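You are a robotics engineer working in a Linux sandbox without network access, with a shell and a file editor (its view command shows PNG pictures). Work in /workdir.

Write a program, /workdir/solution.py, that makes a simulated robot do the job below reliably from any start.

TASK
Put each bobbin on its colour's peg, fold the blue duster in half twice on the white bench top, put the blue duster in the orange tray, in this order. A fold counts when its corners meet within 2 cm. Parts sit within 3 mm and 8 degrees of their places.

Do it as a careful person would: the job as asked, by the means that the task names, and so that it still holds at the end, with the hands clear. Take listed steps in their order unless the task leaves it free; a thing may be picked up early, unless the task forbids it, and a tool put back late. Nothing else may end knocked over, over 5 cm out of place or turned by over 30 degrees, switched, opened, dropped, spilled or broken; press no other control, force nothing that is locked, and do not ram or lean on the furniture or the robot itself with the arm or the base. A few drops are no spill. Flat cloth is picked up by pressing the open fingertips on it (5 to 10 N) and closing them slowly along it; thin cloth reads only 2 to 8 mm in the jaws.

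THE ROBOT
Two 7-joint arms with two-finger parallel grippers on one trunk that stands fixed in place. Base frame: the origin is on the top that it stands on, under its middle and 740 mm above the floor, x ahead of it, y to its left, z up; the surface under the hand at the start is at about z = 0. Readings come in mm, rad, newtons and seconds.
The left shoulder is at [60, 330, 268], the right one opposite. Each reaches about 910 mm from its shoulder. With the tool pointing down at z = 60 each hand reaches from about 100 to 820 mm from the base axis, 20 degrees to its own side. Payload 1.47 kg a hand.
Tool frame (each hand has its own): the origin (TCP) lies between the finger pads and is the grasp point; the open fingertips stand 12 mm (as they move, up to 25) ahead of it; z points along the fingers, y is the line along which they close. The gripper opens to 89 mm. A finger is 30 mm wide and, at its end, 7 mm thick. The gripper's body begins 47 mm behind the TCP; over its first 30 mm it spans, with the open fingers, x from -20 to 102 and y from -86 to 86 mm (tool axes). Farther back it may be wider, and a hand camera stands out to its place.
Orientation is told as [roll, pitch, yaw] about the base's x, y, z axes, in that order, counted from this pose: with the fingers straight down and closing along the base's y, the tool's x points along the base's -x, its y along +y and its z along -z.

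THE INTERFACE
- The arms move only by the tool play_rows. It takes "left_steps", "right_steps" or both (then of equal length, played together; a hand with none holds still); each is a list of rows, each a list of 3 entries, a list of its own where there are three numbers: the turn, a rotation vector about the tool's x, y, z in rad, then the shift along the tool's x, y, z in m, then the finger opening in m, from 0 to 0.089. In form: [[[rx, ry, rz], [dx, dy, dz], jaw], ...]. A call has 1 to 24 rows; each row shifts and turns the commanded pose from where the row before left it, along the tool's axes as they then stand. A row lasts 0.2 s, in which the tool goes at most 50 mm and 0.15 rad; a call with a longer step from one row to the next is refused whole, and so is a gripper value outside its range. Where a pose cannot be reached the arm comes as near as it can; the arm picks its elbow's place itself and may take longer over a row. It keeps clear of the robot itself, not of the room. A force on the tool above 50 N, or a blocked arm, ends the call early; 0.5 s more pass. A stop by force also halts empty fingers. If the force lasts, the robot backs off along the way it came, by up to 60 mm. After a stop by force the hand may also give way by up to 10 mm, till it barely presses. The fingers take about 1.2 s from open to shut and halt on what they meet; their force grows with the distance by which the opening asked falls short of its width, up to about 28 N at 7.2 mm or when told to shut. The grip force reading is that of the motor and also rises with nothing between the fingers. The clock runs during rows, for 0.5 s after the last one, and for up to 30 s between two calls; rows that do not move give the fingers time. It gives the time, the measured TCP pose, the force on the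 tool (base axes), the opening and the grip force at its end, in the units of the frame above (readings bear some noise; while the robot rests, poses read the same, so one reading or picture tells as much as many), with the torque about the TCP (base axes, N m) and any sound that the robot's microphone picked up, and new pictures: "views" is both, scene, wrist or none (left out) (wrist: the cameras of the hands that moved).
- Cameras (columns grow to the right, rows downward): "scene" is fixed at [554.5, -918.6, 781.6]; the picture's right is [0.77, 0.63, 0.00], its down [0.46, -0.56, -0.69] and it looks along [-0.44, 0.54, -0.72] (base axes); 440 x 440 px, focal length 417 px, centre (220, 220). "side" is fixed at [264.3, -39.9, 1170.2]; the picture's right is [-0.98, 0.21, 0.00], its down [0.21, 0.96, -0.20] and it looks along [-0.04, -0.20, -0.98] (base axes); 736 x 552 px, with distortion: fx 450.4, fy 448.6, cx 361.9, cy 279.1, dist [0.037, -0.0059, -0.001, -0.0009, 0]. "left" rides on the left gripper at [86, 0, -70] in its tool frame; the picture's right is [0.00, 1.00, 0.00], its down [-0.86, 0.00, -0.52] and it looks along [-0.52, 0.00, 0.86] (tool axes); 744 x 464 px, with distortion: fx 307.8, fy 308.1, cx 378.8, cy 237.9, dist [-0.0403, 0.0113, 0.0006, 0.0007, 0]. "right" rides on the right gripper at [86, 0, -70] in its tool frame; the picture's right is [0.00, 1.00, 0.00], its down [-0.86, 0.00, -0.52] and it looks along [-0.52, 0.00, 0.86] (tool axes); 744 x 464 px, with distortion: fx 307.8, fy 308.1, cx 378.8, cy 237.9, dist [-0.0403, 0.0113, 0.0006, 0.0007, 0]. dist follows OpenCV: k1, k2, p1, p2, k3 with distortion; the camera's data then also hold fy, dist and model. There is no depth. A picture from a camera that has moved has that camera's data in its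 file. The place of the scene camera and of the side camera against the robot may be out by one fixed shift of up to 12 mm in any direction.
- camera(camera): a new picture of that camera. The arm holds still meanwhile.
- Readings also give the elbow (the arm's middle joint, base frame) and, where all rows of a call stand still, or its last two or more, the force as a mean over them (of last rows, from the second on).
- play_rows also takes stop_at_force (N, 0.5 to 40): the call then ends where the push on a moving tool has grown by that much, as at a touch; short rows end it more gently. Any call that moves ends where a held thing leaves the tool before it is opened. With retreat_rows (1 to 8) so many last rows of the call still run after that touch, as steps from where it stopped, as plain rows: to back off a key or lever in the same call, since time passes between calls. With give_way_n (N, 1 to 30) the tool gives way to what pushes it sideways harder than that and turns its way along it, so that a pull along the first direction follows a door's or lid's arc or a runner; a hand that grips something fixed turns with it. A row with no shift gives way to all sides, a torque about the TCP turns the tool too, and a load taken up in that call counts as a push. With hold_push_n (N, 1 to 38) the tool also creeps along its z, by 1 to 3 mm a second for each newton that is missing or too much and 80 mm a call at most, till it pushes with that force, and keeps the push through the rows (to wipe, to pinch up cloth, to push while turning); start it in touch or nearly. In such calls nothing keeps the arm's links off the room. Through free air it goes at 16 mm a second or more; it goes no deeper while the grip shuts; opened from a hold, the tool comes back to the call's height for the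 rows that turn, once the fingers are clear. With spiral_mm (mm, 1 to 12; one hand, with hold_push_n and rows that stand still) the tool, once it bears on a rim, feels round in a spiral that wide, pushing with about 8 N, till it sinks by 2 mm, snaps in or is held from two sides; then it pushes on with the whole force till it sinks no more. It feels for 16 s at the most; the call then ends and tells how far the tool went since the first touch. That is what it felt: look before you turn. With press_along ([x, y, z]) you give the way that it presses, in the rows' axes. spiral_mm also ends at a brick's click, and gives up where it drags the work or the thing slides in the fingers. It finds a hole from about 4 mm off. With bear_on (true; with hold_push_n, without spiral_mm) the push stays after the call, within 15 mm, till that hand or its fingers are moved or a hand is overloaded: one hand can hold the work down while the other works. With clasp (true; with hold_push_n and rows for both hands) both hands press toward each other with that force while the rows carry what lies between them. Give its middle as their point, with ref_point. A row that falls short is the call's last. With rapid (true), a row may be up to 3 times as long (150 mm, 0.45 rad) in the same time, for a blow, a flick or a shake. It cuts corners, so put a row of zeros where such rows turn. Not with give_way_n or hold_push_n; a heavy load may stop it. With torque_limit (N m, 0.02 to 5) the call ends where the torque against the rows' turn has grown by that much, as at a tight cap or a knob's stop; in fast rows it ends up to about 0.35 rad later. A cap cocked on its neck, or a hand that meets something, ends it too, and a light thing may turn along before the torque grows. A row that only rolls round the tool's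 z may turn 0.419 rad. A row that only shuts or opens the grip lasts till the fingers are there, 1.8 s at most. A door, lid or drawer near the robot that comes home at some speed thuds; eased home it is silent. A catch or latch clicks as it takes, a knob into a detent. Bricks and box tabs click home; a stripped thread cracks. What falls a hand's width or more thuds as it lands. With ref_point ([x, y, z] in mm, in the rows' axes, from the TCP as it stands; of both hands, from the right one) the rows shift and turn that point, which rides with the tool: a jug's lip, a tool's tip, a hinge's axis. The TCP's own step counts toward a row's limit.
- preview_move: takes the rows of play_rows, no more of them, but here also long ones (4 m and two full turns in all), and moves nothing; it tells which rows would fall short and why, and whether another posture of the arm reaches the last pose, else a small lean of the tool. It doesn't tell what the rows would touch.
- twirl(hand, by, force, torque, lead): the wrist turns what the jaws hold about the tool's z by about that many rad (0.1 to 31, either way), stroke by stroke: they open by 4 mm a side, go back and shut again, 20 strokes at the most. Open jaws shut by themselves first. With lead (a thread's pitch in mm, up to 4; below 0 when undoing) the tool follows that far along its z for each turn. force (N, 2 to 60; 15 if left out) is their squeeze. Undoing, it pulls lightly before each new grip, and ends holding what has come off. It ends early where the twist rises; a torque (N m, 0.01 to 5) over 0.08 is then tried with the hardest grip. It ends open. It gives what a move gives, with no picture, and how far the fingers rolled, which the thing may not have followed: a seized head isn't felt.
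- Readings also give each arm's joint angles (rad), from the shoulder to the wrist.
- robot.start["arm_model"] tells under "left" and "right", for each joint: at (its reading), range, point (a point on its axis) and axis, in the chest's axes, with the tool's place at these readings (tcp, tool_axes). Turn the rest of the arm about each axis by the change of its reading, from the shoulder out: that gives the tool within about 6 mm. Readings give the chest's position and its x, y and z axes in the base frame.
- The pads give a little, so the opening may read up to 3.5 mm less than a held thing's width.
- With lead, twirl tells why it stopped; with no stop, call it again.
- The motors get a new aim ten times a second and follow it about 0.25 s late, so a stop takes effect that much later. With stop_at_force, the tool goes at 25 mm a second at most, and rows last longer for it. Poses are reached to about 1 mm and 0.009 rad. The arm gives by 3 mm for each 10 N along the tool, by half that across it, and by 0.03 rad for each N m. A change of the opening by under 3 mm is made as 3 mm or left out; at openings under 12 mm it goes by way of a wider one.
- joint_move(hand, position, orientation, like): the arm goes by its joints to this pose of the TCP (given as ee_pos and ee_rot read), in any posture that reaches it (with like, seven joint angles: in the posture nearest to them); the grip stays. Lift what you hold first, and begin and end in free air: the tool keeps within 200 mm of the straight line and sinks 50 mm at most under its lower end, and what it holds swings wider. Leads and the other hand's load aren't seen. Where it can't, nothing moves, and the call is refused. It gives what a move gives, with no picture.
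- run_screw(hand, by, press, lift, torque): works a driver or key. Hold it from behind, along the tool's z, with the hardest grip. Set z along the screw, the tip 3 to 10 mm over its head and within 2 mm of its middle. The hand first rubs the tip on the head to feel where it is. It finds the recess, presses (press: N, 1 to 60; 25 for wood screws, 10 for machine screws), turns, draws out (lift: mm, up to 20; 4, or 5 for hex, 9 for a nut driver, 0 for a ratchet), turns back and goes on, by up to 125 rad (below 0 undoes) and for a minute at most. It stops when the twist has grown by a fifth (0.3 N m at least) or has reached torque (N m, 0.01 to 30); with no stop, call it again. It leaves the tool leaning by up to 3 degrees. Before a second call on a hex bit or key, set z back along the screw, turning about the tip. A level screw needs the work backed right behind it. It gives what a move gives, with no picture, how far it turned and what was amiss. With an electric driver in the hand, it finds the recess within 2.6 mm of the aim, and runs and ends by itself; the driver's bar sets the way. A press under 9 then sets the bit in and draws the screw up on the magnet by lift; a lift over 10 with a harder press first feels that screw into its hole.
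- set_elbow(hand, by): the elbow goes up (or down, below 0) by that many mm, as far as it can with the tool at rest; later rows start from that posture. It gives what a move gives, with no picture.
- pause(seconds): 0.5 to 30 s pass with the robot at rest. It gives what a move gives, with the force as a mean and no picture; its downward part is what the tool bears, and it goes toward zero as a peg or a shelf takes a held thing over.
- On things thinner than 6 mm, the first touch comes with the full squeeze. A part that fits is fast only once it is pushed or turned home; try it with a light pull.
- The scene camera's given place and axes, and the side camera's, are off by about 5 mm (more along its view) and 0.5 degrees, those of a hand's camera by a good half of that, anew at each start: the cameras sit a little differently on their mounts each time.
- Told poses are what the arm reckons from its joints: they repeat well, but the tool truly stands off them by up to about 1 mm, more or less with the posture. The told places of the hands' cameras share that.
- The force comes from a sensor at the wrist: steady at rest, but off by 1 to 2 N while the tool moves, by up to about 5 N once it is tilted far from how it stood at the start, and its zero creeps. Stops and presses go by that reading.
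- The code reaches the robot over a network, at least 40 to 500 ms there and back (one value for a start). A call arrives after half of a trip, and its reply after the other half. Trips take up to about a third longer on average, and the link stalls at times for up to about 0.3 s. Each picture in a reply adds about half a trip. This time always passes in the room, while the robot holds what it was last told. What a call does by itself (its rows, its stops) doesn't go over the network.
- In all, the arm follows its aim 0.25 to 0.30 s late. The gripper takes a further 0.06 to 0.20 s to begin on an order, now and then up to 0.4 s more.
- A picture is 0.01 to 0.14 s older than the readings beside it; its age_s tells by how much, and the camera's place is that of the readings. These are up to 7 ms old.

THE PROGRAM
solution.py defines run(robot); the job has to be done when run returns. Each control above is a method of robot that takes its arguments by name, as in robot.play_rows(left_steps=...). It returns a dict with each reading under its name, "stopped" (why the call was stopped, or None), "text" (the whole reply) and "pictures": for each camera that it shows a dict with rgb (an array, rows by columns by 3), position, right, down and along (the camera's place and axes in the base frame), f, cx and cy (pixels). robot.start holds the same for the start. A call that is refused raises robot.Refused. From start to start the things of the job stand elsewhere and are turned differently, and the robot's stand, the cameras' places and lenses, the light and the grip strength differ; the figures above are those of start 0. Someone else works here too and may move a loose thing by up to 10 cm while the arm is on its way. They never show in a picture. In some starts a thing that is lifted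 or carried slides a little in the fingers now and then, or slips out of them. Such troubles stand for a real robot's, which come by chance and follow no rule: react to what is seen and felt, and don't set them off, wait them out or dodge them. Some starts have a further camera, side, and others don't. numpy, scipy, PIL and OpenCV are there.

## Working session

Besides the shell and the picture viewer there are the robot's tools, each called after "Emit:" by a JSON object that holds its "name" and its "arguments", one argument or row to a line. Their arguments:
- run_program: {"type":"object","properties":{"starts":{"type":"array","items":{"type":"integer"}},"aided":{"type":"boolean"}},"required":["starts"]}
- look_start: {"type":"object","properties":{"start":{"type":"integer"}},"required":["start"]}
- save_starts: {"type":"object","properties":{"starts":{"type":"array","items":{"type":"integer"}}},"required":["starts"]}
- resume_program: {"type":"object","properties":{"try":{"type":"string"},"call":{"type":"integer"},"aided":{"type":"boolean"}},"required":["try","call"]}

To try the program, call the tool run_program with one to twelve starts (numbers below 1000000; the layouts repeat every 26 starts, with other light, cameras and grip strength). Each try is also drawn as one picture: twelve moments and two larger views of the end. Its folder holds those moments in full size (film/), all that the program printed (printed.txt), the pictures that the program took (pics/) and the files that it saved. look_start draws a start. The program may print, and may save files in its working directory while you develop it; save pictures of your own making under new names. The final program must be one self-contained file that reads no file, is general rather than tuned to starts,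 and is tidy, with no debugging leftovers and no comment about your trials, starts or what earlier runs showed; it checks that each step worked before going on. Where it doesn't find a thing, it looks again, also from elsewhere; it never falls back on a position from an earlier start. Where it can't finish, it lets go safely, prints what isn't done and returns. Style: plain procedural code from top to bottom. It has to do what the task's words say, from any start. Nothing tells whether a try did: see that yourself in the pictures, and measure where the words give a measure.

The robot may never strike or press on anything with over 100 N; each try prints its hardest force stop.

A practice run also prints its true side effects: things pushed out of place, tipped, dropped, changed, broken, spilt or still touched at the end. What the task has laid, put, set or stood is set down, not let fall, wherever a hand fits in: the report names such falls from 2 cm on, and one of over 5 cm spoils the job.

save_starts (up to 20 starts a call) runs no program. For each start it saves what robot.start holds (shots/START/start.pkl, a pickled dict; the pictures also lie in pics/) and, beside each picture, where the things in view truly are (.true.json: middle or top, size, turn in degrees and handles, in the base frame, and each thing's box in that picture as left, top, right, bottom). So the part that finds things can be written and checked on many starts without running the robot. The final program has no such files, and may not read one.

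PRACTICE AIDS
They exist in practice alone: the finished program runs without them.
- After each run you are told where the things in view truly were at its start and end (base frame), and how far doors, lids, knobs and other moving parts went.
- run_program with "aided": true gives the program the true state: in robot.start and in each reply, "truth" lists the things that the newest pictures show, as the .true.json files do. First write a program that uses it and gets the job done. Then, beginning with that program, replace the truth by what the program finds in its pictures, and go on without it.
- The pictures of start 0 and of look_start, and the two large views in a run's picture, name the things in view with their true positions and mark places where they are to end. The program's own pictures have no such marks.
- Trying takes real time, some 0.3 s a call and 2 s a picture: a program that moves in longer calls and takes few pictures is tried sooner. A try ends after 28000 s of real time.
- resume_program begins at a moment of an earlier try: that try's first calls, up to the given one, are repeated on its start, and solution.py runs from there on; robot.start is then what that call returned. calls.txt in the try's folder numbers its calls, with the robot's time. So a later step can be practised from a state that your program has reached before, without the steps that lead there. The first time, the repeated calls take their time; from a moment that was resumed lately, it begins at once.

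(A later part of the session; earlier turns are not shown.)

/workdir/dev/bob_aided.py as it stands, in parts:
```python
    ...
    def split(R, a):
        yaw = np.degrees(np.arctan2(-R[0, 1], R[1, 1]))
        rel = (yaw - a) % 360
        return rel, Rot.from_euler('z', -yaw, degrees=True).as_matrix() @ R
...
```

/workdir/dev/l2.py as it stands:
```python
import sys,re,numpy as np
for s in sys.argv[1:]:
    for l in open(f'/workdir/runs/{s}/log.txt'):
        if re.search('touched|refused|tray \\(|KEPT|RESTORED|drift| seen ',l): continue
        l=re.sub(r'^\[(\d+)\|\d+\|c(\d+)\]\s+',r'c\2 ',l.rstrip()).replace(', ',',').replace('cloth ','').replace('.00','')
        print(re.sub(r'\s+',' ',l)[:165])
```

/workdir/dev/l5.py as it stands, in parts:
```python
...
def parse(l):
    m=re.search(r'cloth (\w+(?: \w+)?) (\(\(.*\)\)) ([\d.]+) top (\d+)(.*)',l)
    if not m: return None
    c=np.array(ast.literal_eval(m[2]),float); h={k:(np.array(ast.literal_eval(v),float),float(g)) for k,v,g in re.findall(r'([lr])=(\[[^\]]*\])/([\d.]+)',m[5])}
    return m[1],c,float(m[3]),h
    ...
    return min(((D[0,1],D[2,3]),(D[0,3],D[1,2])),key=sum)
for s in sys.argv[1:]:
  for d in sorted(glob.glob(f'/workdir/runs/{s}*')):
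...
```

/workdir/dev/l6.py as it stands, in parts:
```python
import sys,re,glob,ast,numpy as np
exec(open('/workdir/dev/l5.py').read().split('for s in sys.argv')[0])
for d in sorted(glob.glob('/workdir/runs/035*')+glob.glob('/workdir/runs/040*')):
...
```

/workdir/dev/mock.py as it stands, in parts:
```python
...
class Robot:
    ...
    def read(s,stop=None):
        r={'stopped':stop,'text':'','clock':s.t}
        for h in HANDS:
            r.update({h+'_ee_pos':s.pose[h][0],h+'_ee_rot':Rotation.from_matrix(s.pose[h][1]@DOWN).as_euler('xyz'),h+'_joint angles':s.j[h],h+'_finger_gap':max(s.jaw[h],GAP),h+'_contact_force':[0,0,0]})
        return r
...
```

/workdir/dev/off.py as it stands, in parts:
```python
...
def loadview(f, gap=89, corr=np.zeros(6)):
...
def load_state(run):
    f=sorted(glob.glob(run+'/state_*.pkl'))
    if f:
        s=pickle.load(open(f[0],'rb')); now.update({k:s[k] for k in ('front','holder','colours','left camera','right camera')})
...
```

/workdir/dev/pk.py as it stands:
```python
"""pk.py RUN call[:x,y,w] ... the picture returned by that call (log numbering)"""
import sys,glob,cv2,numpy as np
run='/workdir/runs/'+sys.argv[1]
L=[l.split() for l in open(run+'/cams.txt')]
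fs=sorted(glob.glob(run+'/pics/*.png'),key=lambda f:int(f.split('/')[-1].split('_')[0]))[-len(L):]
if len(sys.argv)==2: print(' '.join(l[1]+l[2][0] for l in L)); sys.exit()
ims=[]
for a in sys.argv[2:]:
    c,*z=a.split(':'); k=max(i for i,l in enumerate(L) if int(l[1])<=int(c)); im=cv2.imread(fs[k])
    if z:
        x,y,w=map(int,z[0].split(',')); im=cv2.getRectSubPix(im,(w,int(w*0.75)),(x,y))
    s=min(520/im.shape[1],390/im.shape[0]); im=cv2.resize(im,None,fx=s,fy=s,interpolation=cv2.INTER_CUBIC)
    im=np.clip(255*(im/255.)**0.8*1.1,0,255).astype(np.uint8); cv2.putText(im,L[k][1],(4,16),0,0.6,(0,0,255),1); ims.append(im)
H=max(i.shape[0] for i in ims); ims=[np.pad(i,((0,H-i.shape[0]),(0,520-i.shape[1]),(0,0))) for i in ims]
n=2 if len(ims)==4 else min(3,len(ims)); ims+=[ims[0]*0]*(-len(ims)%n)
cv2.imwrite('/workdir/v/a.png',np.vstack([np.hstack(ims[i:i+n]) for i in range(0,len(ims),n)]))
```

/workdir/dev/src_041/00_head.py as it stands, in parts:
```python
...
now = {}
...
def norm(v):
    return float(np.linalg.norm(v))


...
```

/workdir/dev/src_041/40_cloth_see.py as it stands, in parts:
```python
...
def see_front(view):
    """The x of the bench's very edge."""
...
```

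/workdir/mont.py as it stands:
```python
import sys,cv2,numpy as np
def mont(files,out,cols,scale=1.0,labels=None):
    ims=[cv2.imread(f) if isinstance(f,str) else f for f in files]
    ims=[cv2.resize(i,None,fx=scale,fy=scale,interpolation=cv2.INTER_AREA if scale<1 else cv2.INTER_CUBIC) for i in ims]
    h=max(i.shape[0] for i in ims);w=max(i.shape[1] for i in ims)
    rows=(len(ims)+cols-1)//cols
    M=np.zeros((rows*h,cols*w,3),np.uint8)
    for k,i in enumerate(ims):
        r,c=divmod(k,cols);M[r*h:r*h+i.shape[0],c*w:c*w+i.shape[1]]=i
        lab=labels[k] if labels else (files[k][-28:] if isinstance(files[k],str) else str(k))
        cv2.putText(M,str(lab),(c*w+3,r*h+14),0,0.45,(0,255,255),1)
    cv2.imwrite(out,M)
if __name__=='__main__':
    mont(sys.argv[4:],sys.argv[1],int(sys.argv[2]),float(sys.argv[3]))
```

View /workdir/v/a.png

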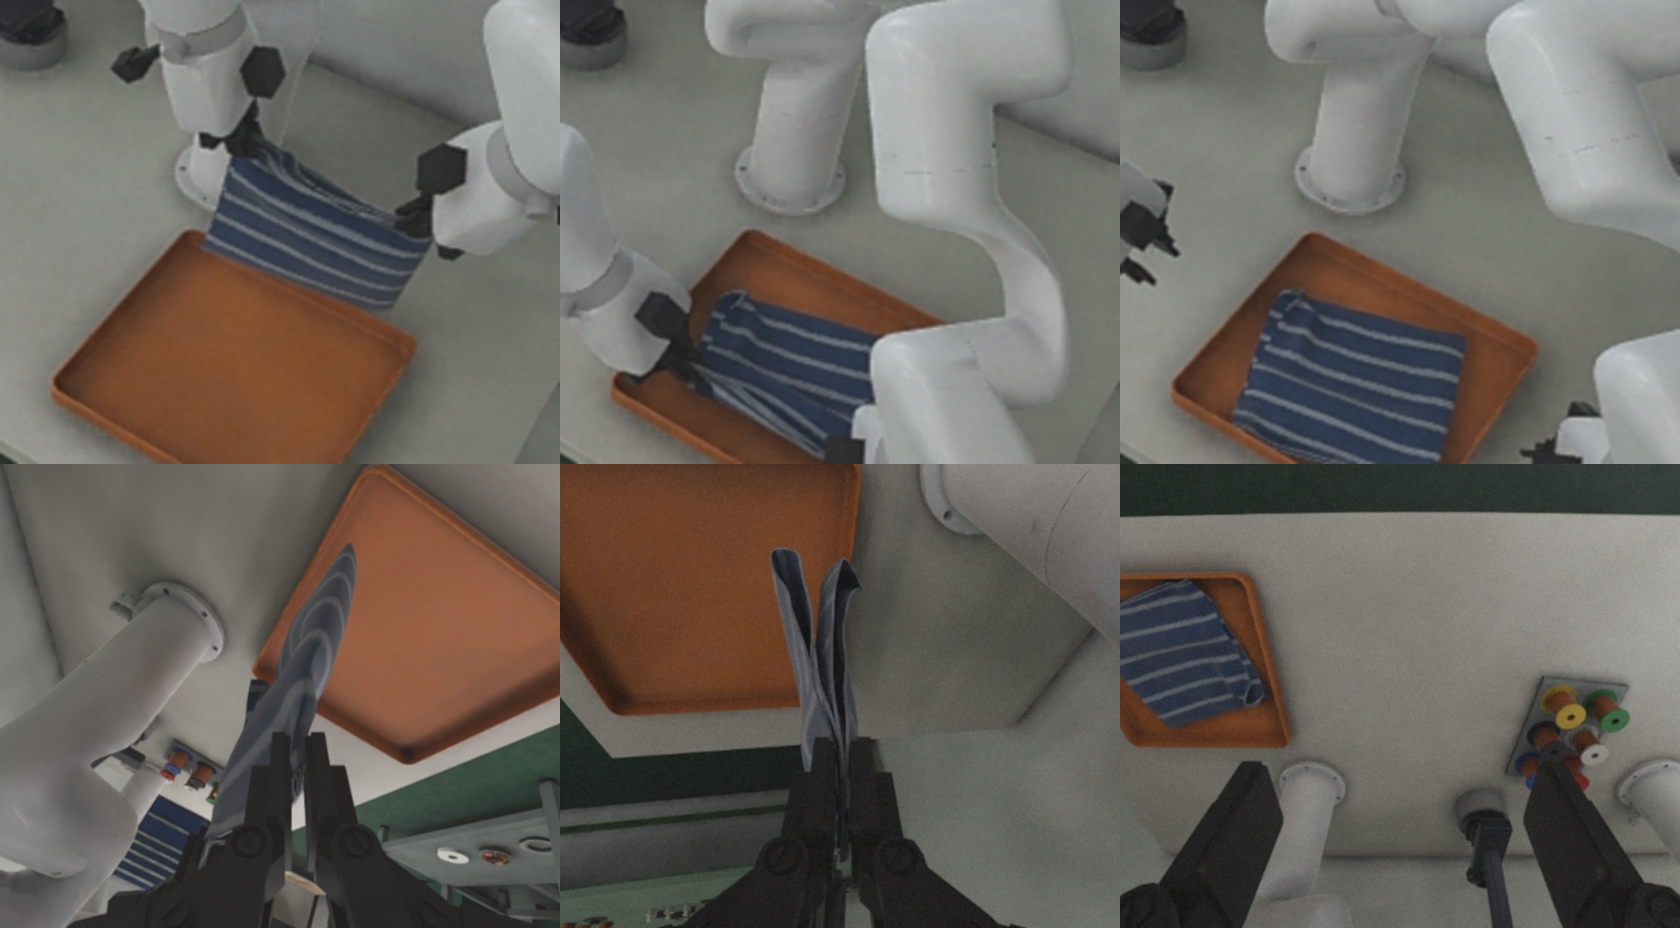

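```bash
cd /workdir && sed -n '12,15p;75,79p' runs/041_start58/log.txt | cut -c1-330; sed -n '26,30p;150,158p' runs/041_start58/calls.txt | cut -c1-200; grep -l "left the tool" runs/0*/log.txt | tr '\n' ' '; python3 dev/pk.py 041_start58 | tr ' ' '\n' | awk '{n=$1+0; if(n>140 && n<165) printf "%s ",$1}'
```

```text
[50|75|c25] skim [ 196.9 -534.8   53.1] [ 173.9 -528.1   53.1] 89.96
[54|80|c27] lifted 39.90
[54|82|c28] STOPPED joint_move stopped (right hand): the held thing left the tool; the commanded pose is now the measured one (379.50, 446.40, 400.10) (0.20, 0.00, 0.00) (-0.32, -0.44, -0.02, 1.97, -0.01, 1.61, 0.01) (94.50, -507.70, 120.10) (-0.20, 0.10, -0.30) (-1.36, -0.70, -0.03, 2.93, -0.01, 1.17, -0.01)
[55|82|c28] ?sweep stopped (right hand): the held thing left the tool; the commanded pose is now the measured one [  87.5 -502.8  118. ] (-1.36, -0.70, -0.03, 2.93, -0.01, 1.17, -0.00)
[256|372|c146] search blue None [ 201.7 -515.   -10. ]
[262|379|c150] stand up blue [ 201.7 -515.   -10. ] [ 202.1 -515.6   -9.6]
[270|388|c154] lifted 39.90
[271|394|c156] STOPPED joint_move stopped (right hand): the held thing left the tool; the commanded pose is now the measured one (379.50, 446.30, 400.10) (0.30, 0.10, -0.30) (-0.32, -0.44, -0.02, 1.97, -0.01, 1.61, 0.01) (181.30, -560.60, 148.50) (0.30, 0.10, -0.10) (-0.59, -0.45, 0.00, 2.78, -0.67, 1.19, 0.94)
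[274|394|c156] ?sweep stopped (right hand): the held thing left the tool; the commanded pose is now the measured one [ 181.1 -563.8  146.4] (-0.59, -0.45, 0.00, 2.78, -0.66, 1.19, 0.94)
26 52.1 s play_rows
27 53.7 s play_rows
28 55.4 s joint_move
29 57.5 s play_rows
30 59.1 s play_rows
150 262.0 s camera
151 263.2 s play_rows
152 265.9 s play_rows
153 268.0 s play_rows
154 269.8 s play_rows
155 271.2 s joint_move
156 274.1 s joint_move
157 275.9 s play_rows
158 277.6 s play_rows
runs/007_start0/log.txt runs/007_start24/log.txt runs/008_start0/log.txt runs/008_start11/log.txt runs/009_start10/log.txt runs/010_start22/log.txt runs/011_start21/log.txt runs/011_start23/log.txt runs/011_start34/log.txt runs/011_start36/log.txt runs/011_start41/log.txt runs/012_start21/log.txt runs/012_start23/log.txt runs/012_start26/log.txt runs/012_start34/log.txt runs/012_start36/log.txt runs/012_start41/log.txt runs/013_start14/log.txt runs/013_start17/log.txt runs/013_start41/log.txt runs/013_start9/log.txt runs/016_start6/log.txt runs/035_start26/log.txt runs/035_start28/log.txt runs/035_start33/log.txt runs/035_start37/log.txt runs/035_start40/log.txt runs/035_start67/log.txt runs/035_start76/log.txt runs/040_start117/log.txt runs/040_start121/log.txt runs/041_start52/log.txt runs/041_start58/log.txt runs/041_start71/log.txt 143r 146r 150r 160r 162r 
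```

```bash
cd /workdir && python3 dev/l2.py 041_start55 | sed -n '/c149/,/c204/p' | cut -c1-170; python3 dev/l2.py 041_start57 | sed -n '/c149/,/c192/p' | cut -c1-170;  python3 dev/l2.py 041_start57 | sed -n '/taut/,/c320/p' | head -12| cut -c1-170; python3 dev/l2.py 041_start52 | sed -n '/c261/,/c302/p' | grep -A1 -B2 STOP| cut -c1-250; python3 dev/l2.py 041_start71 | sed -n '/c223/,/c289/p' | cut -c1-170
```

```text
c149 survey ((279,-280,1),(196,-205,1),(386,-241,1),(389,-383,1)) 0.25 top 61
c152 corner right [ 395.1 -382.4] 0 ([ 390.9 -386.2],0)
c159 pinched right ((278,-282,1),(196,-205,1),(407,-250,1),(367,-379,30)) 0.26 top 60 r=[376,-370,21]/3.6
c163 hanging ((353,18,200),(349,0,55),(230,-35,247),(318,-52,546)) 0.09 top 564 r=[306,-53,538]/3.6
c168 trailing ((339,-283,2),(332,-159,1),(309,-464,1),(321,-587,32)) 0.37 top 49 r=[309,-588,23]/3.6
c168 drawn length 427.19
c170 trailing ((339,-283,2),(332,-159,1),(309,-464,1),(321,-587,32)) 0.37 top 49 r=[309,-587,23]/3.6
c173 corner left [ 331.9 -157.3] 0.36 ([ 330.6 -157. ],0.43)
c180 pinched left ((340,-259,5),(339,-178,15),(311,-450,1),(321,-587,32)) 0.37 top 49 l=[330,-179,15]/3.1 r=[309,-587,23]/3.6
c182 stretched 235.63 True (-0.10,-3.90,-0.20) (-0.60,4.20,0.30)
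c183 taut ((389,-179,383),(404,-42,384),(443,-282,183),(408,-523,393)) 0.36 top 410 l=[395,-43,385]/3.1 r=[396,-525,384]/3.6
c190 trailing ((192,-209,36),(228,-91,21),(378,-278,4),(237,-560,23)) 0.55 top 40 l=[220,-92,22]/3.1 r=[385,-342,326]/59.5
c192 trailing ((192,-209,36),(228,-91,21),(378,-278,4),(237,-560,23)) 0.55 top 40 l=[220,-92,22]/3.1 r=[385,-342,325]/59.5
c194 trailing ((192,-209,36),(228,-91,21),(378,-278,4),(237,-560,23)) 0.55 top 40 l=[220,-92,22]/3.1 r=[385,-342,325]/59.5
c204 survey ((192,-209,34),(218,-65,1),(378,-278,4),(237,-561,23)) 0.56 top 37 l=[379,446,375]/59.5
c149 survey ((309,-204,1),(209,-157,3),(372,-148,1),(393,-298,1)) 0.27 top 64
c152 corner right [ 391.7 -296. ] 0.31 ([ 391.6 -298.2],0.97)
c159 pinched right ((308,-206,1),(209,-157,3),(374,-156,1),(387,-274,32)) 0.27 top 64 r=[395,-276,19]/4.0
c162 hanging ((301,65,181),(355,91,59),(360,-50,267),(341,3,550)) 0.12 top 550 r=[351,4,538]/3.1
c167 trailing ((278,-259,1),(305,-117,1),(353,-358,1),(343,-532,36)) 0.38 top 49 r=[353,-533,23]/3.1
c167 drawn length 419.84
c169 trailing ((278,-259,1),(305,-117,1),(353,-358,1),(343,-532,36)) 0.38 top 49 r=[353,-533,23]/3.1
c172 corner left [ 301.3 -114.4] 0.94 ([ 308.3 -119.1],0.95)
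c179 pinched left ((276,-251,1),(319,-138,16),(354,-354,1),(343,-532,36)) 0.38 top 48 l=[321,-137,16]/3.1 r=[353,-533,23]/3.1
c192 survey ((364,4,26),(324,-96,8),(421,13,3),(480,-129,2)) 0.24 top 49 l=[379,446,375]/59.5
c276 taut ((476,-152,212),(462,-444,419),(454,-250,133),(442,6,365)) 0.20 top 419 l=[440,13,383]/5.6 r=[441,-435,384]/3.1
c283 trailing ((361,-168,1),(288,-479,1),(431,-288,1),(266,-46,7)) 0.36 top 56 l=[266,-37,24]/5.3 r=[429,-288,325]/60.1
c286 corner right [ 430.2 -287.9] 0.94 ([ 430.5 -287.8],0.94)
c293 pinched right ((386,-171,1),(297,-477,1),(409,-285,18),(267,-46,6)) 0.36 top 56 l=[266,-37,24]/5.3 r=[409,-284,17]/1.9
c295 stretched 176.84 False (-0.20,0.20,-0.40) (0,0,-1.20)
c296 taut ((494,-294,328),(394,-329,82),(439,-385,384),(450,-42,364)) 0.18 top 417 l=[441,-30,384]/5.3 r=[440,-383,383]/2.5
c301 spread ((273,-292,4),(406,-300,6),(222,-383,25),(222,-46,6)) 0.30 top 60 l=[218,-31,26]/5.3 r=[223,-382,24]/1.9
c320 survey ((272,-290,3),(406,-300,6),(239,-404,1),(215,-39,1)) 0.31 top 44 l=[380,446,374]/59.5
c423 taut ((427,35,341),(460,-236,161),(448,-470,390),(458,-144,368)) 0.21 top 405 l=[441,16,383]/2.5 r=[441,-469,384]/2.5
c430 trailing ((247,-31,1),(412,-278,1),(282,-493,22),(281,-195,7)) 0.45 top 35 l=[266,-32,22]/2.5 r=[430,-283,325]/60.1
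c433 corner right [ 439.4 -323.5] 0.16 ([ 443.2 -329.5],0.42)
c440 pinched right ((249,-29,1),(430,-278,4),(281,-487,25),(293,-198,9)) 0.48 top 43 l=[266,-32,22]/2.5 r=[421,-325,17]/2.5
c267 ends 461.13 {left: ([ 397.8 -187.3],2.18),right: ([ 215.2 -505.5],36.74)}
c268 ends ((395,-188,1),(185,-115,21),(168,-388,7),(283,-492,7)) 0.51 top 46 l=[351,-207,90]/12.3 r=[212,-487,90]/12.0
c270 STOPPED play_rows stopped in row 1 (right hand): the arm was blocked (forearm on something outside); the commanded pose is now t (355.40,-207.20,51.10) (-0.50,0
c276 ends 461.13 {left: ([ 456.1 -154.4],1.27),right: ([ 475.3 -510.3],7.58)}
c223 survey ((291,-249,1),(232,-165,8),(375,-222,1),(335,-378,1)) 0.24 top 76
c226 corner right [ 366.1 -384. ] 0.20 ([ 365. -382.4],0.17)
c233 pinched right ((290,-249,1),(232,-165,8),(379,-226,1),(328,-386,16)) 0.25 top 76 r=[352,-364,20]/2.5
c236 hanging ((297,-101,178),(314,-95,39),(331,-20,236),(269,-56,535)) 0.12 top 558 r=[300,-47,538]/2.5
c241 trailing ((331,-289,3),(326,-222,1),(235,-492,1),(270,-594,19)) 0.35 top 47 r=[300,-584,23]/2.5
c241 drawn length 410.93
c243 trailing ((331,-289,3),(326,-222,1),(235,-492,1),(270,-594,19)) 0.35 top 47 r=[300,-583,23]/2.5
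c246 corner left [ 305.5 -170. ] 0.89 ([ 303.4 -170.1],0.86)
c253 pinched left ((333,-268,2),(331,-181,6),(238,-485,1),(269,-590,16)) 0.36 top 59 l=[304,-191,18]/2.8 r=[300,-583,23]/2.5
c255 stretched 220.28 True (0.20,-3.30,-0.40) (-0.30,3.40,-0.20)
c256 taut ((449,-195,193),(416,-33,372),(352,-290,150),(358,-502,378)) 0.28 top 426 l=[389,-45,385]/2.8 r=[389,-495,384]/2.5
c263 trailing ((352,-216,1),(242,-76,11),(294,-327,3),(184,-511,1)) 0.40 top 64 l=[215,-87,23]/2.8 r=[379,-337,326]/60.0
c266 corner right [ 352.6 -218.8] 0.95 ([ 351.5 -216.2],0.52)
c271 STOPPED play_rows stopped in row 6 (right hand): the held thing left the tool; the commanded pose is now the measured one (215.30,-87.80,47.80) (0.40,-0.10,0.20
c273 pinched right ((371,-216,1),(242,-76,11),(300,-326,1),(185,-506,1)) 0.42 top 64 l=[215,-88,23]/2.8 r=[330,-221,23]/1.5
c275 stretched 89.74 True (0.30,-2.90,-0.30) (-0.40,3.30,-0.40)
c276 taut ((420,-303,284),(420,-176,376),(409,-140,37),(341,-369,36)) 0.11 top 424 l=[389,-165,384]/2.8 r=[390,-354,384]/1.5
c281 spread ((224,-279,8),(200,-182,14),(423,-71,6),(390,-348,1)) 0.58 top 65 l=[169,-171,24]/2.8 r=[187,-332,24]/1.5
c289 survey ((224,-280,10),(202,-173,2),(423,-71,6),(390,-348,1)) 0.58 top 50 l=[380,445,375]/60.0
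```

```bash
cd /workdir && cat dev/ev.py; for s in 53 55; do python3 dev/l2.py 041_start$s | grep -A30 "survey" | grep "ends ((\|scooped\|hangs\|clean\|left ((" | cut -c1-130; done
```

```text
"""ev.py RUN start:call,call ... rectified close views at 'ends' with the true corners"""
exec(open('/workdir/dev/off.py').read())
import re,ast
def trace(*a): pass
ims=[]
for a in sys.argv[2:]:
    st,calls=a.split(':'); run=f'/workdir/runs/{sys.argv[1]}_start{st}'; load_state(run)
    L=[l.split() for l in open(run+'/cams.txt')]
    fs=sorted(glob.glob(run+'/pics/*.png'),key=lambda f:int(f.split('/')[-1].split('_')[0]))[-len(L):]
    lines=open(run+'/log.txt').read().splitlines()
    for i,l in enumerate(lines):
        m=re.match(r'\[.*\|c(\d+)\] ends [\d.]+ (.*)',l)
        if not m or m[1] not in calls.split(','): continue
        c=int(m[1]); T=np.array(ast.literal_eval(re.search(r'ends (\(\(.*?\)\))',lines[i+1]).group(1)),float)
        for hand,xy in re.findall(r'(left|right): (\(\[[^\]]*\]|None)',m[2]):
            k=max(j for j,x in enumerate(L) if int(x[1])<=c and x[2]==hand)
            tip=np.array(xy[2:-1].split(),float) if xy!='None' else None
            low=T[T[:,2]<60]; mid=tip if tip is not None else low[(low[:,1]*(1 if hand=='left' else -1)).argmax(),:2]
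            v=loadview(fs[k],float(L[k][3+(hand=='right')]),now.get(hand+' camera')); sc=1.6; lo=mid-(90,70)
            g=grid(lo,lo+140-0.01,1/sc); col,_=sample(v,g,3.0); im=np.ascontiguousarray(np.clip(col[...,::-1]*1.25,0,255).astype(np.uint8))
            px=lambda p:(int(round((p[1]-lo[1])*sc)),int(round((p[0]-lo[0])*sc)))
            for t in T:
                if t[2]<60: cv2.circle(im,px(on_level(v,np.column_stack(project(v,t[None])),3.0)[0]),3,(255,0,255),1)
            if tip is not None: cv2.drawMarker(im,px(tip),(0,255,0),0,7)
            cv2.putText(im,f'{st} c{c} {hand[0]}',(2,12),0,0.45,(0,0,255),1); ims.append(im)
tile(ims,int(os.environ.get('COLS',6)))
c177 pinched left ((360,-281,1),(311,-202,16),(306,-464,1),(371,-599,34)) 0.44 top 48 l=[306,-201,16]/2.4 r=[302,-586,24]/3.1
c220 ends ((209,-381,2),(202,-112,20),(412,-40,10),(451,-431,1)) 0.69 top 51 l=[366,-58,90]/12.5 r=[408,-408,90]/12.7
c228 ends ((243,-377,2),(257,-113,13),(480,-41,-12),(476,-434,-15)) 0.67 top 47 l=[442,-61,90]/12.5 r=[441,-413,89]/12.7
c234 scooped ((246,-377,2),(257,-113,13),(470,-52,15),(480,-426,25)) 0.68 top 47 l=[464,-59,7]/1.9 r=[464,-418,8]/1.9
c238 hangs ((472,-453,16),(518,-89,19),(504,-74,399),(502,-446,411)) 0.11 top 411 l=[505,-82,388]/1.9 r=[503,-438,387]/1.9
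c244 ends ((475,-462,-19),(483,-96,-11),(344,-75,125),(343,-447,138)) 0.51 top 138 l=[346,-82,114]/1.9 r=[345,-438,115]/1.9
c249 ends ((447,-465,1),(445,-101,21),(343,-76,126),(343,-447,138)) 0.51 top 138 l=[344,-83,116]/1.9 r=[344,-439,114]/1.9
c249 clean False 0 393.63
c255 left ((445,-467,1),(445,-101,21),(293,-70,9),(325,-455,5)) 0.51 top 30 l=[313,12,121]/30.0 r=[313,-533,121]/30.0
c270 ends ((445,-467,1),(445,-101,21),(293,-70,9),(325,-455,5)) 0.51 top 30 l=[407,-113,90]/12.5 r=[402,-445,90]/12.0
c278 ends ((475,-466,-16),(485,-100,-32),(338,-69,9),(364,-454,5)) 0.46 top 30 l=[443,-103,90]/12.5 r=[441,-450,89]/12.0
c284 scooped ((481,-460,24),(482,-100,-31),(338,-70,9),(368,-453,5)) 0.46 top 30 l=[465,-98,7]/0.0 r=[466,-454,8]/1.9
c349 pinched left ((246,-170,21),(362,-374,1),(330,-600,47),(312,-373,1)) 0.41 top 51 l=[241,-169,16]/1.9 r=[301,-585,22]/2.9
c180 pinched left ((340,-259,5),(339,-178,15),(311,-450,1),(321,-587,32)) 0.37 top 49 l=[330,-179,15]/3.1 r=[309,-587,23]/3.6
c211 ends ((192,-209,34),(218,-65,1),(378,-278,4),(237,-561,23)) 0.56 top 37 l=[177,-81,90]/12.0 r=[355,-344,90]/11.5
c221 ends ((260,-213,12),(331,-77,1),(473,-305,0),(316,-576,22)) 0.65 top 31 l=[444,-78,89]/12.0 r=[445,-404,90]/11.5
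c236 ends ((260,-213,12),(331,-77,1),(473,-305,0),(316,-576,22)) 0.65 top 31 l=[283,-87,90]/12.0 r=[447,-375,90]/11.5
c244 ends ((237,-217,20),(295,-79,1),(479,-304,2),(309,-572,22)) 0.64 top 33 l=[236,-91,88]/12.0 r=[389,-410,89]/11.5
c253 ends ((383,-189,2),(467,-90,-43),(481,-404,-184),(347,-556,23)) 0.48 top 24 l=[444,-81,88]/12.0 r=[445,-456,89]/11.5
c316 pinched left ((269,-425,1),(306,-586,21),(253,-388,6),(388,-156,45)) 0.55 top 45 l=[384,-158,18]/2.9 r=[308,-587,21]/2.9
c369 ends ((419,-83,1),(393,-461,1),(203,-450,2),(200,-80,13)) 0.74 top 18 l=[377,-106,90]/11.5 r=[353,-456,90]/11.5
c377 ends ((481,-80,-10),(461,-462,-17),(281,-456,2),(265,-88,13)) 0.71 top 18 l=[444,-106,89]/11.5 r=[445,-449,89]/11.5
c383 scooped ((478,-84,24),(467,-454,5),(285,-455,2),(267,-87,13)) 0.72 top 24 l=[468,-102,9]/1.9 r=[468,-457,7]/2.4
c387 hangs ((502,-71,406),(508,-438,387),(476,-456,32),(483,-80,17)) 0.13 top 407 l=[506,-88,387]/1.9 r=[508,-441,388]/2.4
c393 ends ((344,-71,135),(349,-437,113),(465,-458,-15),(480,-82,-2)) 0.52 top 135 l=[348,-87,115]/1.9 r=[349,-439,115]/2.4
c398 ends ((344,-72,135),(348,-437,113),(463,-458,1),(469,-80,7)) 0.50 top 135 l=[348,-88,115]/1.9 r=[347,-439,114]/2.4
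c398 clean False 380.85 389.23
c404 left ((312,-72,13),(315,-444,8),(465,-454,-17),(471,-77,5)) 0.50 top 25 l=[315,9,120]/29.5 r=[318,-535,121]/29.5
```

```bash
cd /workdir && COLS=8 python3 dev/ev.py 041 53:220,249,270 54:241,270,291,320,370 55:369,398 56:217,247,297,325 102:301,329 62:416 93:225 71:295
```

```text
(no output)
```

View /workdir/v/a.png

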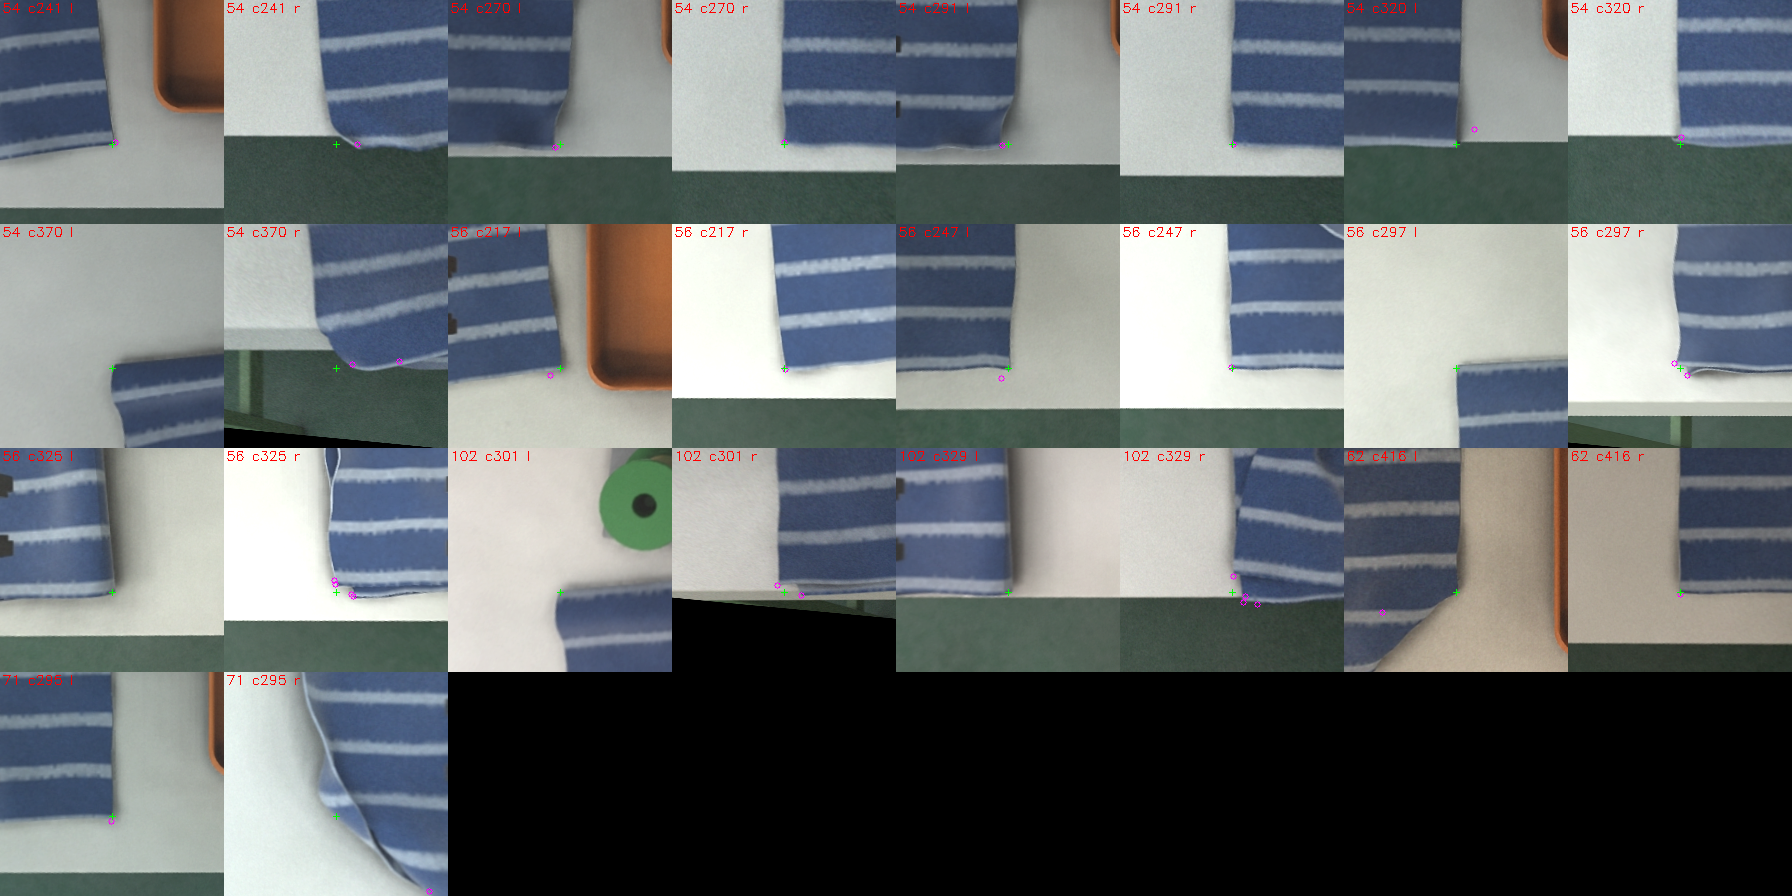

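```bash
cd /workdir && cat > dev/curl.py <<'EOF'
import sys,re,glob,ast,numpy as np
exec(open('/workdir/dev/l5.py').read().split("for s in sys.argv")[0])
for d in sorted(glob.glob('/workdir/runs/04[01]_*')+glob.glob('/workdir/runs/03[89]_*')):
    hist={i:[] for i in range(4)}; out=[]
    prev=None
    for l in open(d+'/log.txt'):
        p=parse(l)
        if not p: continue
        tag,c,op,h=p
        if tag.startswith('pinched') and tag[8] in h:
            k=tag[8]; dist=np.linalg.norm(c-h[k][0],axis=1); i=dist.argmin()
            if dist[i]<70: hist[i].append(f"P{dist[i]:.0f}/{h[k][1]}")
        if tag=='survey' and op>0.6:
            for i in np.argsort(-c[:,0])[:2]:
                hist[i].append(f"z{c[i,2]:.0f}")
        if tag=='placed' and op>0.45:
            for i in np.argsort(c[:,2])[:2]: hist[i].append(f"z{c[i,2]:.0f}")
    s=' | '.join(' '.join(v) for v in hist.values() if any(x[0]=='z' for x in v))
    if s: print(d.split('/')[-1].replace('start',''), s[:230])
EOF
python3 dev/curl.py
```

```text
038_6 z1 | z1 | z0 | z-1
039_6 z1 | z1 | z1 | z1
040_104 z1 z1 P1/2.0 z1 P22/5.0 | P6/2.3 P50/3.6 z1 | P3/2.0 P45/2.3 z5 P31/4.3 | P15/4.3 z-35 z11 P25/2.3 z9
040_106 P1/2.1 z1 z-26 P8/3.1 z16 | P18/3.1 z4 z-3 P14/3.1 | z10 P10/2.3 P6/2.7 P31/2.7 P60/3.1 P24/7.1 | P42/2.7 z1 P2/2.7 P3/4.0 P38/3.1 z1
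040_109 P1/2.5 z1 | P11/2.5 z13
040_111 P9/2.7 P11/1.9 P17/2.4 P43/4.1 P46/3.2 z1 | P1/2.4 z12 P24/11.6 z15 | P41/3.5 P15/2.4 z1 P1/2.4 z-26 P20/2.7 | P15/2.4 P13/2.7 z1 P25/3.2
040_117 P1/1.9 z1 P7/2.4 | P4/2.4 z4 z1 | z10 z1 | P7/2.9 z7 P15/2.9
040_119 P2/2.0 z1 P9/3.2 P11/3.2 z20 | P3/2.4 z1 z1 | z3 P11/6.0 P21/8.4 | P22/2.8 z17 P22/3.2
040_124 z1 P1/2.0 | P15/2.3 z-28
040_126 P2/2.0 z1 | P2/2.8 z10 | z9 | P25/3.6 z1
041_102 P2/2.0 z1 | P30/2.8 z5 | z18 | P16/3.2 z2
041_52 P47/0.0 z5 | P11/3.9 z1
041_53 P7/1.9 z1 P7/1.9 | z10 z19 P41/2.9 z1 | P47/3.1 z1 P45/4.3 z-13
041_54 z2 z-30 P46/3.6 P3/2.4 | P8/2.9 z12 z-28 P10/2.4 | P3/2.4 z1 P38/9.6 z1 | P51/3.1 P14/10.3 z16 z19
041_55 z1 | P9/3.1 z1 P2/2.9 z1 | z0 P11/2.9 z1 | P16/3.6 P18/4.1 P27/2.9 z8
041_56 P1/2.0 z1 | P3/7.5 z1 | z6 | P13/3.2 z6
041_62 P8/2.4 P27/2.8 z1 z-39 | P6/2.4 z10 z-68 | z-43 z-24 z4 z-26 P21/2.0 | P22/11.2 z-23 z-11 z5 z-28 P9/2.8
041_66 P8/2.0 z1 z1 z1 z-27 P7/2.4 | P48/2.4 z4 z3 z2 z-19
041_71 P47/1.5 z1 | P33/2.5 P2/2.8 z14
041_93 z-1 | P20/2.8 z-16 P49/4.8 P12/2.8
```

```bash
cd /workdir && cat > dev/rel.py <<'EOF'
import sys,re,glob,ast,numpy as np
exec(open('/workdir/dev/l5.py').read().split("for s in sys.argv")[0])
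for s in sys.argv[1:]:
  for d in sorted(glob.glob(f'/workdir/runs/{s}_*')):
    P=[(p,l) for l in open(d+'/log.txt') for p in [parse(l)] if p]
    for k,((tag,c,op,h),l) in enumerate(P):
        if tag!='placed': continue
        nxt=[p for p,_ in P[k:] if p[0]=='survey']
        if not nxt or len(h)<2: continue
        e=nxt[0][1]; sc=[p for p,_ in P[:k] if p[0]=='scooped'][-1]
        name=d.split('/')[-1].replace('start','')
        f=lambda a:'(%d,%d,%d)'%tuple(a)
        if len(sc[3])==2:
            out=''
            for hand,sg in (('l',1),('r',-1)):
                i=np.linalg.norm(sc[1]-sc[3][hand][0],axis=1).argmin(); g=h[hand][0]*[1,1,0]
                j=[j for j in np.argsort(np.linalg.norm((e-e[i])[:,:2],axis=1)) if j!=i][0]
                out+=f" {hand}: bite{f((sc[1][i]-sc[3][hand][0])*[1,sg,1])}/{h[hand][1]} up{f((e[i]-g)*[1,sg,1])} low{f((e[j]-g)*[1,sg,1]) if np.linalg.norm(e[j]-g)<90 else ''}"
            print('F1',name,out)
        else:
            o=np.argsort(np.linalg.norm(sc[1]-sc[3]['r'][0],axis=1)); g=h['r'][0]*[1,1,0]
            print('F2',name,'bite',*[f(sc[1][i]-sc[3]['r'][0]) for i in o[:2]],h['r'][1],'held',*[f(c[i]-g) for i in o[:2]],'up',*[f(e[i]-g) for i in o[:2]],'low',*[f(e[i]-g) for i in o[2:]])
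EOF
python3 dev/rel.py 038 039 040 041 | sort -s -k1,1
```

```text
F1 038_6  l: bite(12,10,15)/2.0 up(21,12,9) low(21,26,-2) r: bite(11,9,13)/2.0 up(18,12,3) low(24,23,1)
F1 038_6  l: bite(1,-3,20)/2.9 up(-4,23,11) low(17,18,13) r: bite(-137,3,34)/2.9 up(16,-165,11) low
F1 039_6  l: bite(12,12,16)/2.0 up(17,13,9) low(24,14,1) r: bite(13,9,14)/2.0 up(20,11,8) low(21,12,1)
F1 039_6  l: bite(158,-467,-355)/11.2 up(155,-14,13) low r: bite(16,-14,9)/2.9 up(24,10,11) low(18,16,1)
F1 040_104  l: bite(15,10,16)/2.0 up(20,14,10) low(21,11,1) r: bite(14,11,16)/2.0 up(28,13,12) low(18,14,11)
F1 040_106  l: bite(18,5,19)/2.1 up(24,6,10) low(21,11,5) r: bite(3,14,5)/2.7 up(-2,14,7) low(26,13,3)
F1 040_109  l: bite(10,15,16)/1.9 up(7,24,4) low(12,30,1) r: bite(12,12,14)/1.9 up(13,9,12) low(20,10,1)
F1 040_117  l: bite(13,10,15)/1.9 up(15,11,22) low(18,15,4) r: bite(15,11,16)/1.9 up(22,12,12) low(17,14,1)
F1 040_117  l: bite(150,-470,-362)/12.7 up(165,-22,2) low r: bite(13,-11,6)/2.9 up(23,12,2) low(23,7,0)
F1 040_119  l: bite(14,12,15)/2.0 up(26,17,11) low(17,18,1) r: bite(15,14,18)/2.0 up(32,14,13) low(19,16,1)
F1 040_119  l: bite(154,-473,-356)/12.4 up(173,-13,1) low r: bite(8,-12,2)/2.8 up(20,14,15) low(25,19,1)
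F1 040_126  l: bite(15,7,17)/2.0 up(26,8,14) low(25,9,10) r: bite(15,11,17)/2.0 up(27,9,4) low(21,15,1)
F1 040_126  l: bite(151,-474,-354)/12.0 up(148,-2,7) low r: bite(16,-12,13)/2.8 up(7,16,7) low(16,20,-11)
F1 041_102  l: bite(8,11,10)/1.6 up(21,10,8) low(19,17,6) r: bite(14,11,17)/2.0 up(19,22,11) low(24,16,1)
F1 041_53  l: bite(6,7,8)/1.9 up(4,12,9) low r: bite(16,8,17)/1.9 up(36,17,5) low
F1 041_54  l: bite(14,13,15)/1.9 up(20,10,7) low r: bite(10,-5,8)/2.9 up(-15,7,19) low
F1 041_54  l: bite(7,12,11)/1.6 up(10,16,12) low(36,23,-29) r: bite(14,11,16)/1.9 up(19,13,3) low(34,10,-28)
F1 041_55  l: bite(10,18,15)/1.9 up(20,16,13) low r: bite(-1,-3,-2)/2.4 up(21,4,8) low
F1 041_56  l: bite(19,1,19)/2.0 up(27,9,6) low(29,13,1) r: bite(14,11,16)/2.0 up(21,19,7) low(24,17,1)
F1 041_93  l: bite(0,-75,-5)/2.8 up(15,-66,18) low r: bite(18,9,19)/2.1 up(36,11,12) low
F2 041_102 bite (18,8,17) (17,14,14) 2.8 held (17,-7,27) (16,-20,25) up (24,-13,2) (7,-21,8) low (26,-4,1) (21,-11,1)
F2 041_54 bite (4,7,4) (0,18,-21) 3.1 held (4,-4,15) (-16,-21,19) up (3,-17,5) (-23,-21,23) low (-6,-1,-58) (22,-16,-9)
F2 041_56 bite (18,8,13) (19,12,11) 3.5 held (14,-7,24) (13,-17,23) up (18,-17,3) (18,-20,13) low (28,-4,1) (26,-7,5)
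```

```bash
cd /workdir && python3 - <<'EOF'
import glob,re
n=0
for d in sorted(glob.glob('runs/0[1-4]*_start*')):
    try: L=open(d+'/log.txt').read().splitlines()
    except: continue
    k=[i for i,l in enumerate(L) if 'KEPT bobbins' in l]
    B=L[:k[0]] if k else L
    lifts=sum('lifted' in l for l in B)
    if not any('skim' in l for l in B): continue
    n+=1
    ev=[re.sub(r'\|\d+\|c',' c',l[:18])+l.split('STOPPED')[1][:11] for l in B if 'left the tool' in l and 'STOPPED' in l]
    lost=[l for l in B if 'lifted' in l and not 33<float(l.split()[-1])<44]
    if ev or lost or lifts>6: print(d[5:],lifts,ev,len(lost),sum('stand up' in l for l in B), 'ok' if k else 'FAIL')
print(n)
EOF
```

```text
012_start21 10 ['[72 c42] STOPP play_rows ', '[149 c92] STOP play_rows ', '[230 c164] STO play_rows '] 4 3 FAIL
012_start23 9 ['[128 c86] STOP joint_move', '[231 c158] STO joint_move'] 0 1 ok
012_start34 7 ['[81 c48] STOPP play_rows '] 1 0 ok
012_start41 8 ['[109 c72] STOP joint_move'] 0 1 ok
013_start12 9 [] 0 1 ok
013_start14 7 ['[114 c82] STOP play_rows '] 1 0 ok
013_start17 8 ['[54 c31] STOPP play_rows ', '[152 c102] STO play_rows ', '[170 c117] STO play_rows '] 2 0 ok
013_start19 8 [] 0 0 ok
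013_start36 8 [] 0 0 ok
013_start41 6 ['[73 c51] STOPP play_rows '] 1 0 FAIL
013_start6 7 [] 0 0 ok
013_start9 8 ['[58 c26] STOPP play_rows '] 1 0 ok
035_start26 7 ['[80 c46] STOPP play_rows '] 1 0 ok
035_start28 7 ['[117 c82] STOP joint_move'] 0 0 ok
035_start30 7 [] 0 0 ok
035_start33 9 ['[188 c153] STO joint_move'] 0 1 ok
035_start43 8 [] 0 0 ok
035_start67 11 ['[221 c157] STO play_rows '] 1 0 ok
035_start76 8 ['[136 c102] STO joint_move'] 0 1 ok
040_start117 8 ['[116 c81] STOP play_rows '] 1 0 ok
040_start121 7 ['[148 c99] STOP play_rows '] 1 0 ok
040_start126 7 [] 0 0 ok
041_start52 8 ['[123 c65] STOP play_rows '] 1 0 ok
041_start58 7 ['[54 c28] STOPPE joint_move', '[271 c156] STO joint_move'] 0 1 FAIL
041_start71 9 ['[249 c172] STO play_rows '] 1 0 ok
60
```

```bash
cd /workdir && cat > dev/edgefix.py <<'EOF'
exec(open('/workdir/dev/off.py').read())
import re,ast
def trace(*a): pass
rows=[]
for run in sorted(glob.glob('/workdir/runs/041_*')):
    if not glob.glob(run+'/state_*'): continue
    load_state(run)
    L=[l.split() for l in open(run+'/cams.txt')]
    fs=sorted(glob.glob(run+'/pics/*.png'),key=lambda f:int(f.split('/')[-1].split('_')[0]))[-len(L):]
    lines=open(run+'/log.txt').read().splitlines(); out=''
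    for i,l in enumerate(lines):
        m=re.match(r'\[.*\|c(\d+)\] ends ([\d.]+) (.*)',l)
        if not m: continue
        c=int(m[1]); edge=float(m[2]); T=np.array(ast.literal_eval(re.search(r'ends (\(\(.*?\)\))',lines[i+1]).group(1)),float)
        for hand,xy in re.findall(r'(left|right): (\(\[[^\]]*\]|None)',m[3]):
            if xy=='None': continue
            k=max(j for j,x in enumerate(L) if int(x[1])<=c and x[2]==hand)
            tip=np.array(xy[2:-1].split(),float); t=T[np.linalg.norm(T[:,:2]-tip,axis=1).argmin()]
            v=loadview(fs[k],float(L[k][3+(hand=='right')]),now.get(hand+' camera'))
            e=see_front(v)
            good=norm(t[:2]-tip)<14 and -2<t[2]<5
            rows.append((hand=='left',good,edge-e,v['place'][0]-edge,*(tip-t[:2]),edge-(510 if edge>480 else 460),v['tcp'][2]))
            if hand=='left' and good: out+=f" [{v['tcp'][2]:.0f}: {tip[0]-t[0]:.0f},{tip[1]-t[1]:.0f} fix {edge-e:.1f}]"
    print(run[-8:],out[:200])
R=np.array(rows,float)
for h in (0,1):
    S=R[(R[:,0]==h)&(R[:,1]==1)&(R[:,3]<0)]
    print(h,len(S),'raw',S[:,4].mean(),S[:,4].std(),'fixed',(S[:,4]+S[:,2]).mean(),(S[:,4]+S[:,2]).std(),'y',S[:,5].mean(),S[:,5].std(),'edge bias',S[:,6].mean(),S[:,6].std())
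    S=R[(R[:,0]==h)]; print(np.sort(S[S[:,3]<0][:,2]).round()[[0,1,2,3,-4,-3,-2,-1]], S[S[:,3]>=0][:,2].round())
EOF
python3 dev/edgefix.py
```

```text
start102 
_start52  [116: 3,1 fix -1.5] [113: 0,3 fix -0.9] [114: 3,0 fix -0.9] [114: 2,1 fix -1.5]
_start53 
_start54  [115: 1,-2 fix 1.3]
_start55  [116: -12,6 fix 0.7] [116: 0,-3 fix 1.6]
_start56  [138: -9,6 fix 8.1] [138: -7,6 fix 8.1]
_start57 
_start62  [115: -3,-0 fix 4.6] [114: -4,0 fix 4.6] [115: -4,1 fix 4.5] [115: -5,2 fix 4.5] [115: -5,1 fix 4.5] [114: -4,1 fix 4.5]
_start66  [115: -1,1 fix 0.6] [115: -2,2 fix 1.4] [116: -2,2 fix 1.3] [116: -2,1 fix 1.9] [115: -2,2 fix 2.5] [115: -2,2 fix 2.5] [115: -1,1 fix 1.9] [115: -1,2 fix 2.3]
_start71  [114: -7,-0 fix 4.2]
_start93 
0 26 raw -0.9423076923076967 3.3128157993933245 fixed 1.3635982506233864 3.2376889972700664 y -1.72307692307692 2.562496933177556 edge bias 1.2134615384615433 1.134978625036586
[-1. -0.  0.  0.  5.  5.  5.  5.] [  4. -13.  -8.]
1 24 raw -2.629166666666665 3.5535755663212716 fixed -0.08487022148136229 2.5513403989889936 y 1.374999999999999 2.033726054970695 edge bias 1.4908333333333392 0.7995880015496885
[-7. -6. -6. -6.  8.  8. 12. 13.] []
```

```bash
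cd /workdir && cat dev/ed.py; grep -h "outline 1\|outline 2\|VERDICT" runs/04[01]*/log.txt | cut -c1-200 | sed 's/\.00//g' | head -40
```

```text
def edit(p, *pairs):
    p='/workdir/'+p; s=open(p).read()
    for a,b in pairs:
        if isinstance(a,tuple): a=s[s.index(a[0]):(s.index(a[1],s.index(a[0])) if a[1] else len(s))]
        assert s.count(a)==1,(p,a,s.count(a))
        s=s.replace(a,b)
    open(p,'w').write(s)
[705|1849|c441] outline 1 ((390, -54), (399, -442), (219, -451), (220, -57)) [387.5 179.8 394.3 170.4] 1.04
[705|1849|c441] VERDICT 1 True pic 113 bench (384, 384)
[746|1925|c473] outline 1 ((481, -63), (468, -442), (315, -449), (323, -50)) [379.4 152.8 398.9 158.1] 1.03
[746|1925|c473] VERDICT 1 False pic 123 bench (387, 388)
[568|1345|c339] outline 1 ((404, -85), (383, -465), (227, -468), (230, -64)) [380.8 156.4 404.1 175.7] 1.05
[568|1345|c339] VERDICT 1 False pic 94 bench (386, 386)
[530|1317|c309] outline 1 ((420, 10), (444, -367), (273, -392), (261, 11)) [378.1 173.  403.9 158.4] 1.04
[530|1317|c309] VERDICT 1 False pic 84 bench (382, 382)
[451|944|c298] outline 1 ((460, -22), (464, -407), (281, -417), (284, -12)) [385.1 183.3 404.7 175.7] 1.03
[451|944|c298] VERDICT 1 True pic 80 bench (385, 385)
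[550|1220|c360] outline 2 ((527, -10), (532, -198), (341, -203), (348, -27)) [187.8 190.4 176.2 180.4] 1.11
[550|1220|c360] VERDICT 2 True pic 99 bench (17, 17)
[630|1459|c405] outline 2 ((386, 268), (392, 86), (219, 74), (180, 229)) [182.5 173.9 160.1 209.5] 1.11
[630|1459|c405] VERDICT 2 True pic 112 bench (21, 21)
[700|1645|c450] outline 2 ((524, 269), (525, 80), (359, 81), (342, 240)) [188.3 166.2 159.8 185.2] 1.11
[700|1645|c450] VERDICT 2 False pic 123 bench (15, 15)
[417|926|c275] outline 1 ((478, -18), (477, -409), (283, -415), (285, -7)) [391.1 193.8 407.4 193.4] 1.02
[417|926|c275] VERDICT 1 True pic 72 bench (388, 388)
[505|1181|c335] outline 2 ((482, -11), (525, -198), (329, -234), (291, -49)) [191.9 199.7 188.  195. ] 1.08
[505|1181|c335] VERDICT 2 True pic 91 bench (15, 19)
[576|1443|c372] outline 2 ((346, 171), (351, -20), (218, -2), (237, 176)) [191.3 134.3 178.8 109. ] 1.13
[576|1443|c372] VERDICT 2 False pic 101 bench (16, 24)
[485|999|c311] outline 1 ((451, -26), (460, -403), (278, -415), (281, -13)) [377.6 182.8 402.4 171.1] 1.04
[485|999|c311] VERDICT 1 True pic 74 bench (379, 379)
[584|1372|c374] outline 2 ((507, -10), (541, -181), (350, -225), (322, -38)) [174.4 196.1 188.8 186.8] 1.07
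[584|1372|c374] VERDICT 2 True pic 93 bench (33, 33)
[631|1458|c407] outline 2 ((532, -13), (528, -194), (367, -218), (350, -28)) [181.3 163.  191.5 182.2] 1.09
[631|1458|c407] VERDICT 2 True pic 104 bench (30, 30)
[711|1776|c452] outline 2 ((381, 270), (406, 102), (230, 53), (199, 240)) [169.9 182.8 190.1 183.6] 1.10
[711|1776|c452] VERDICT 2 True pic 117 tray (42, 43)
[516|1198|c267] outline 1 ((491, -34), (465, -428), (278, -417), (305, -21)) [395.4 186.6 397.5 187.1] 1.05
[516|1198|c267] VERDICT 1 True pic 74 bench (395, 395)
[622|1538|c321] outline 2 ((500, -27), (509, -216), (319, -223), (298, -38)) [189.8 189.9 186.4 202.3] 1.06
[622|1538|c321] VERDICT 2 True pic 88 bench (25, 26)
[744|2079|c385] outline 2 ((382, 614), (435, 426), (266, 366), (201, 549)) [195.7 179.8 194.  192.1] 1.08
[744|2079|c385] VERDICT 2 True pic 109 tray (18, 23)
[594|1447|c337] outline 1 ((464, -70), (468, -461), (289, -466), (281, -64)) [391.2 179.8 402.1 183.2] 1.04
[594|1447|c337] VERDICT 1 True pic 95 bench (387, 389)
[687|1812|c390] outline 2 ((482, -29), (488, -212), (312, -241), (289, -59)) [182.5 177.9 184.3 194.7] 1.08
[687|1812|c390] VERDICT 2 True pic 109 bench (45, 85)
```

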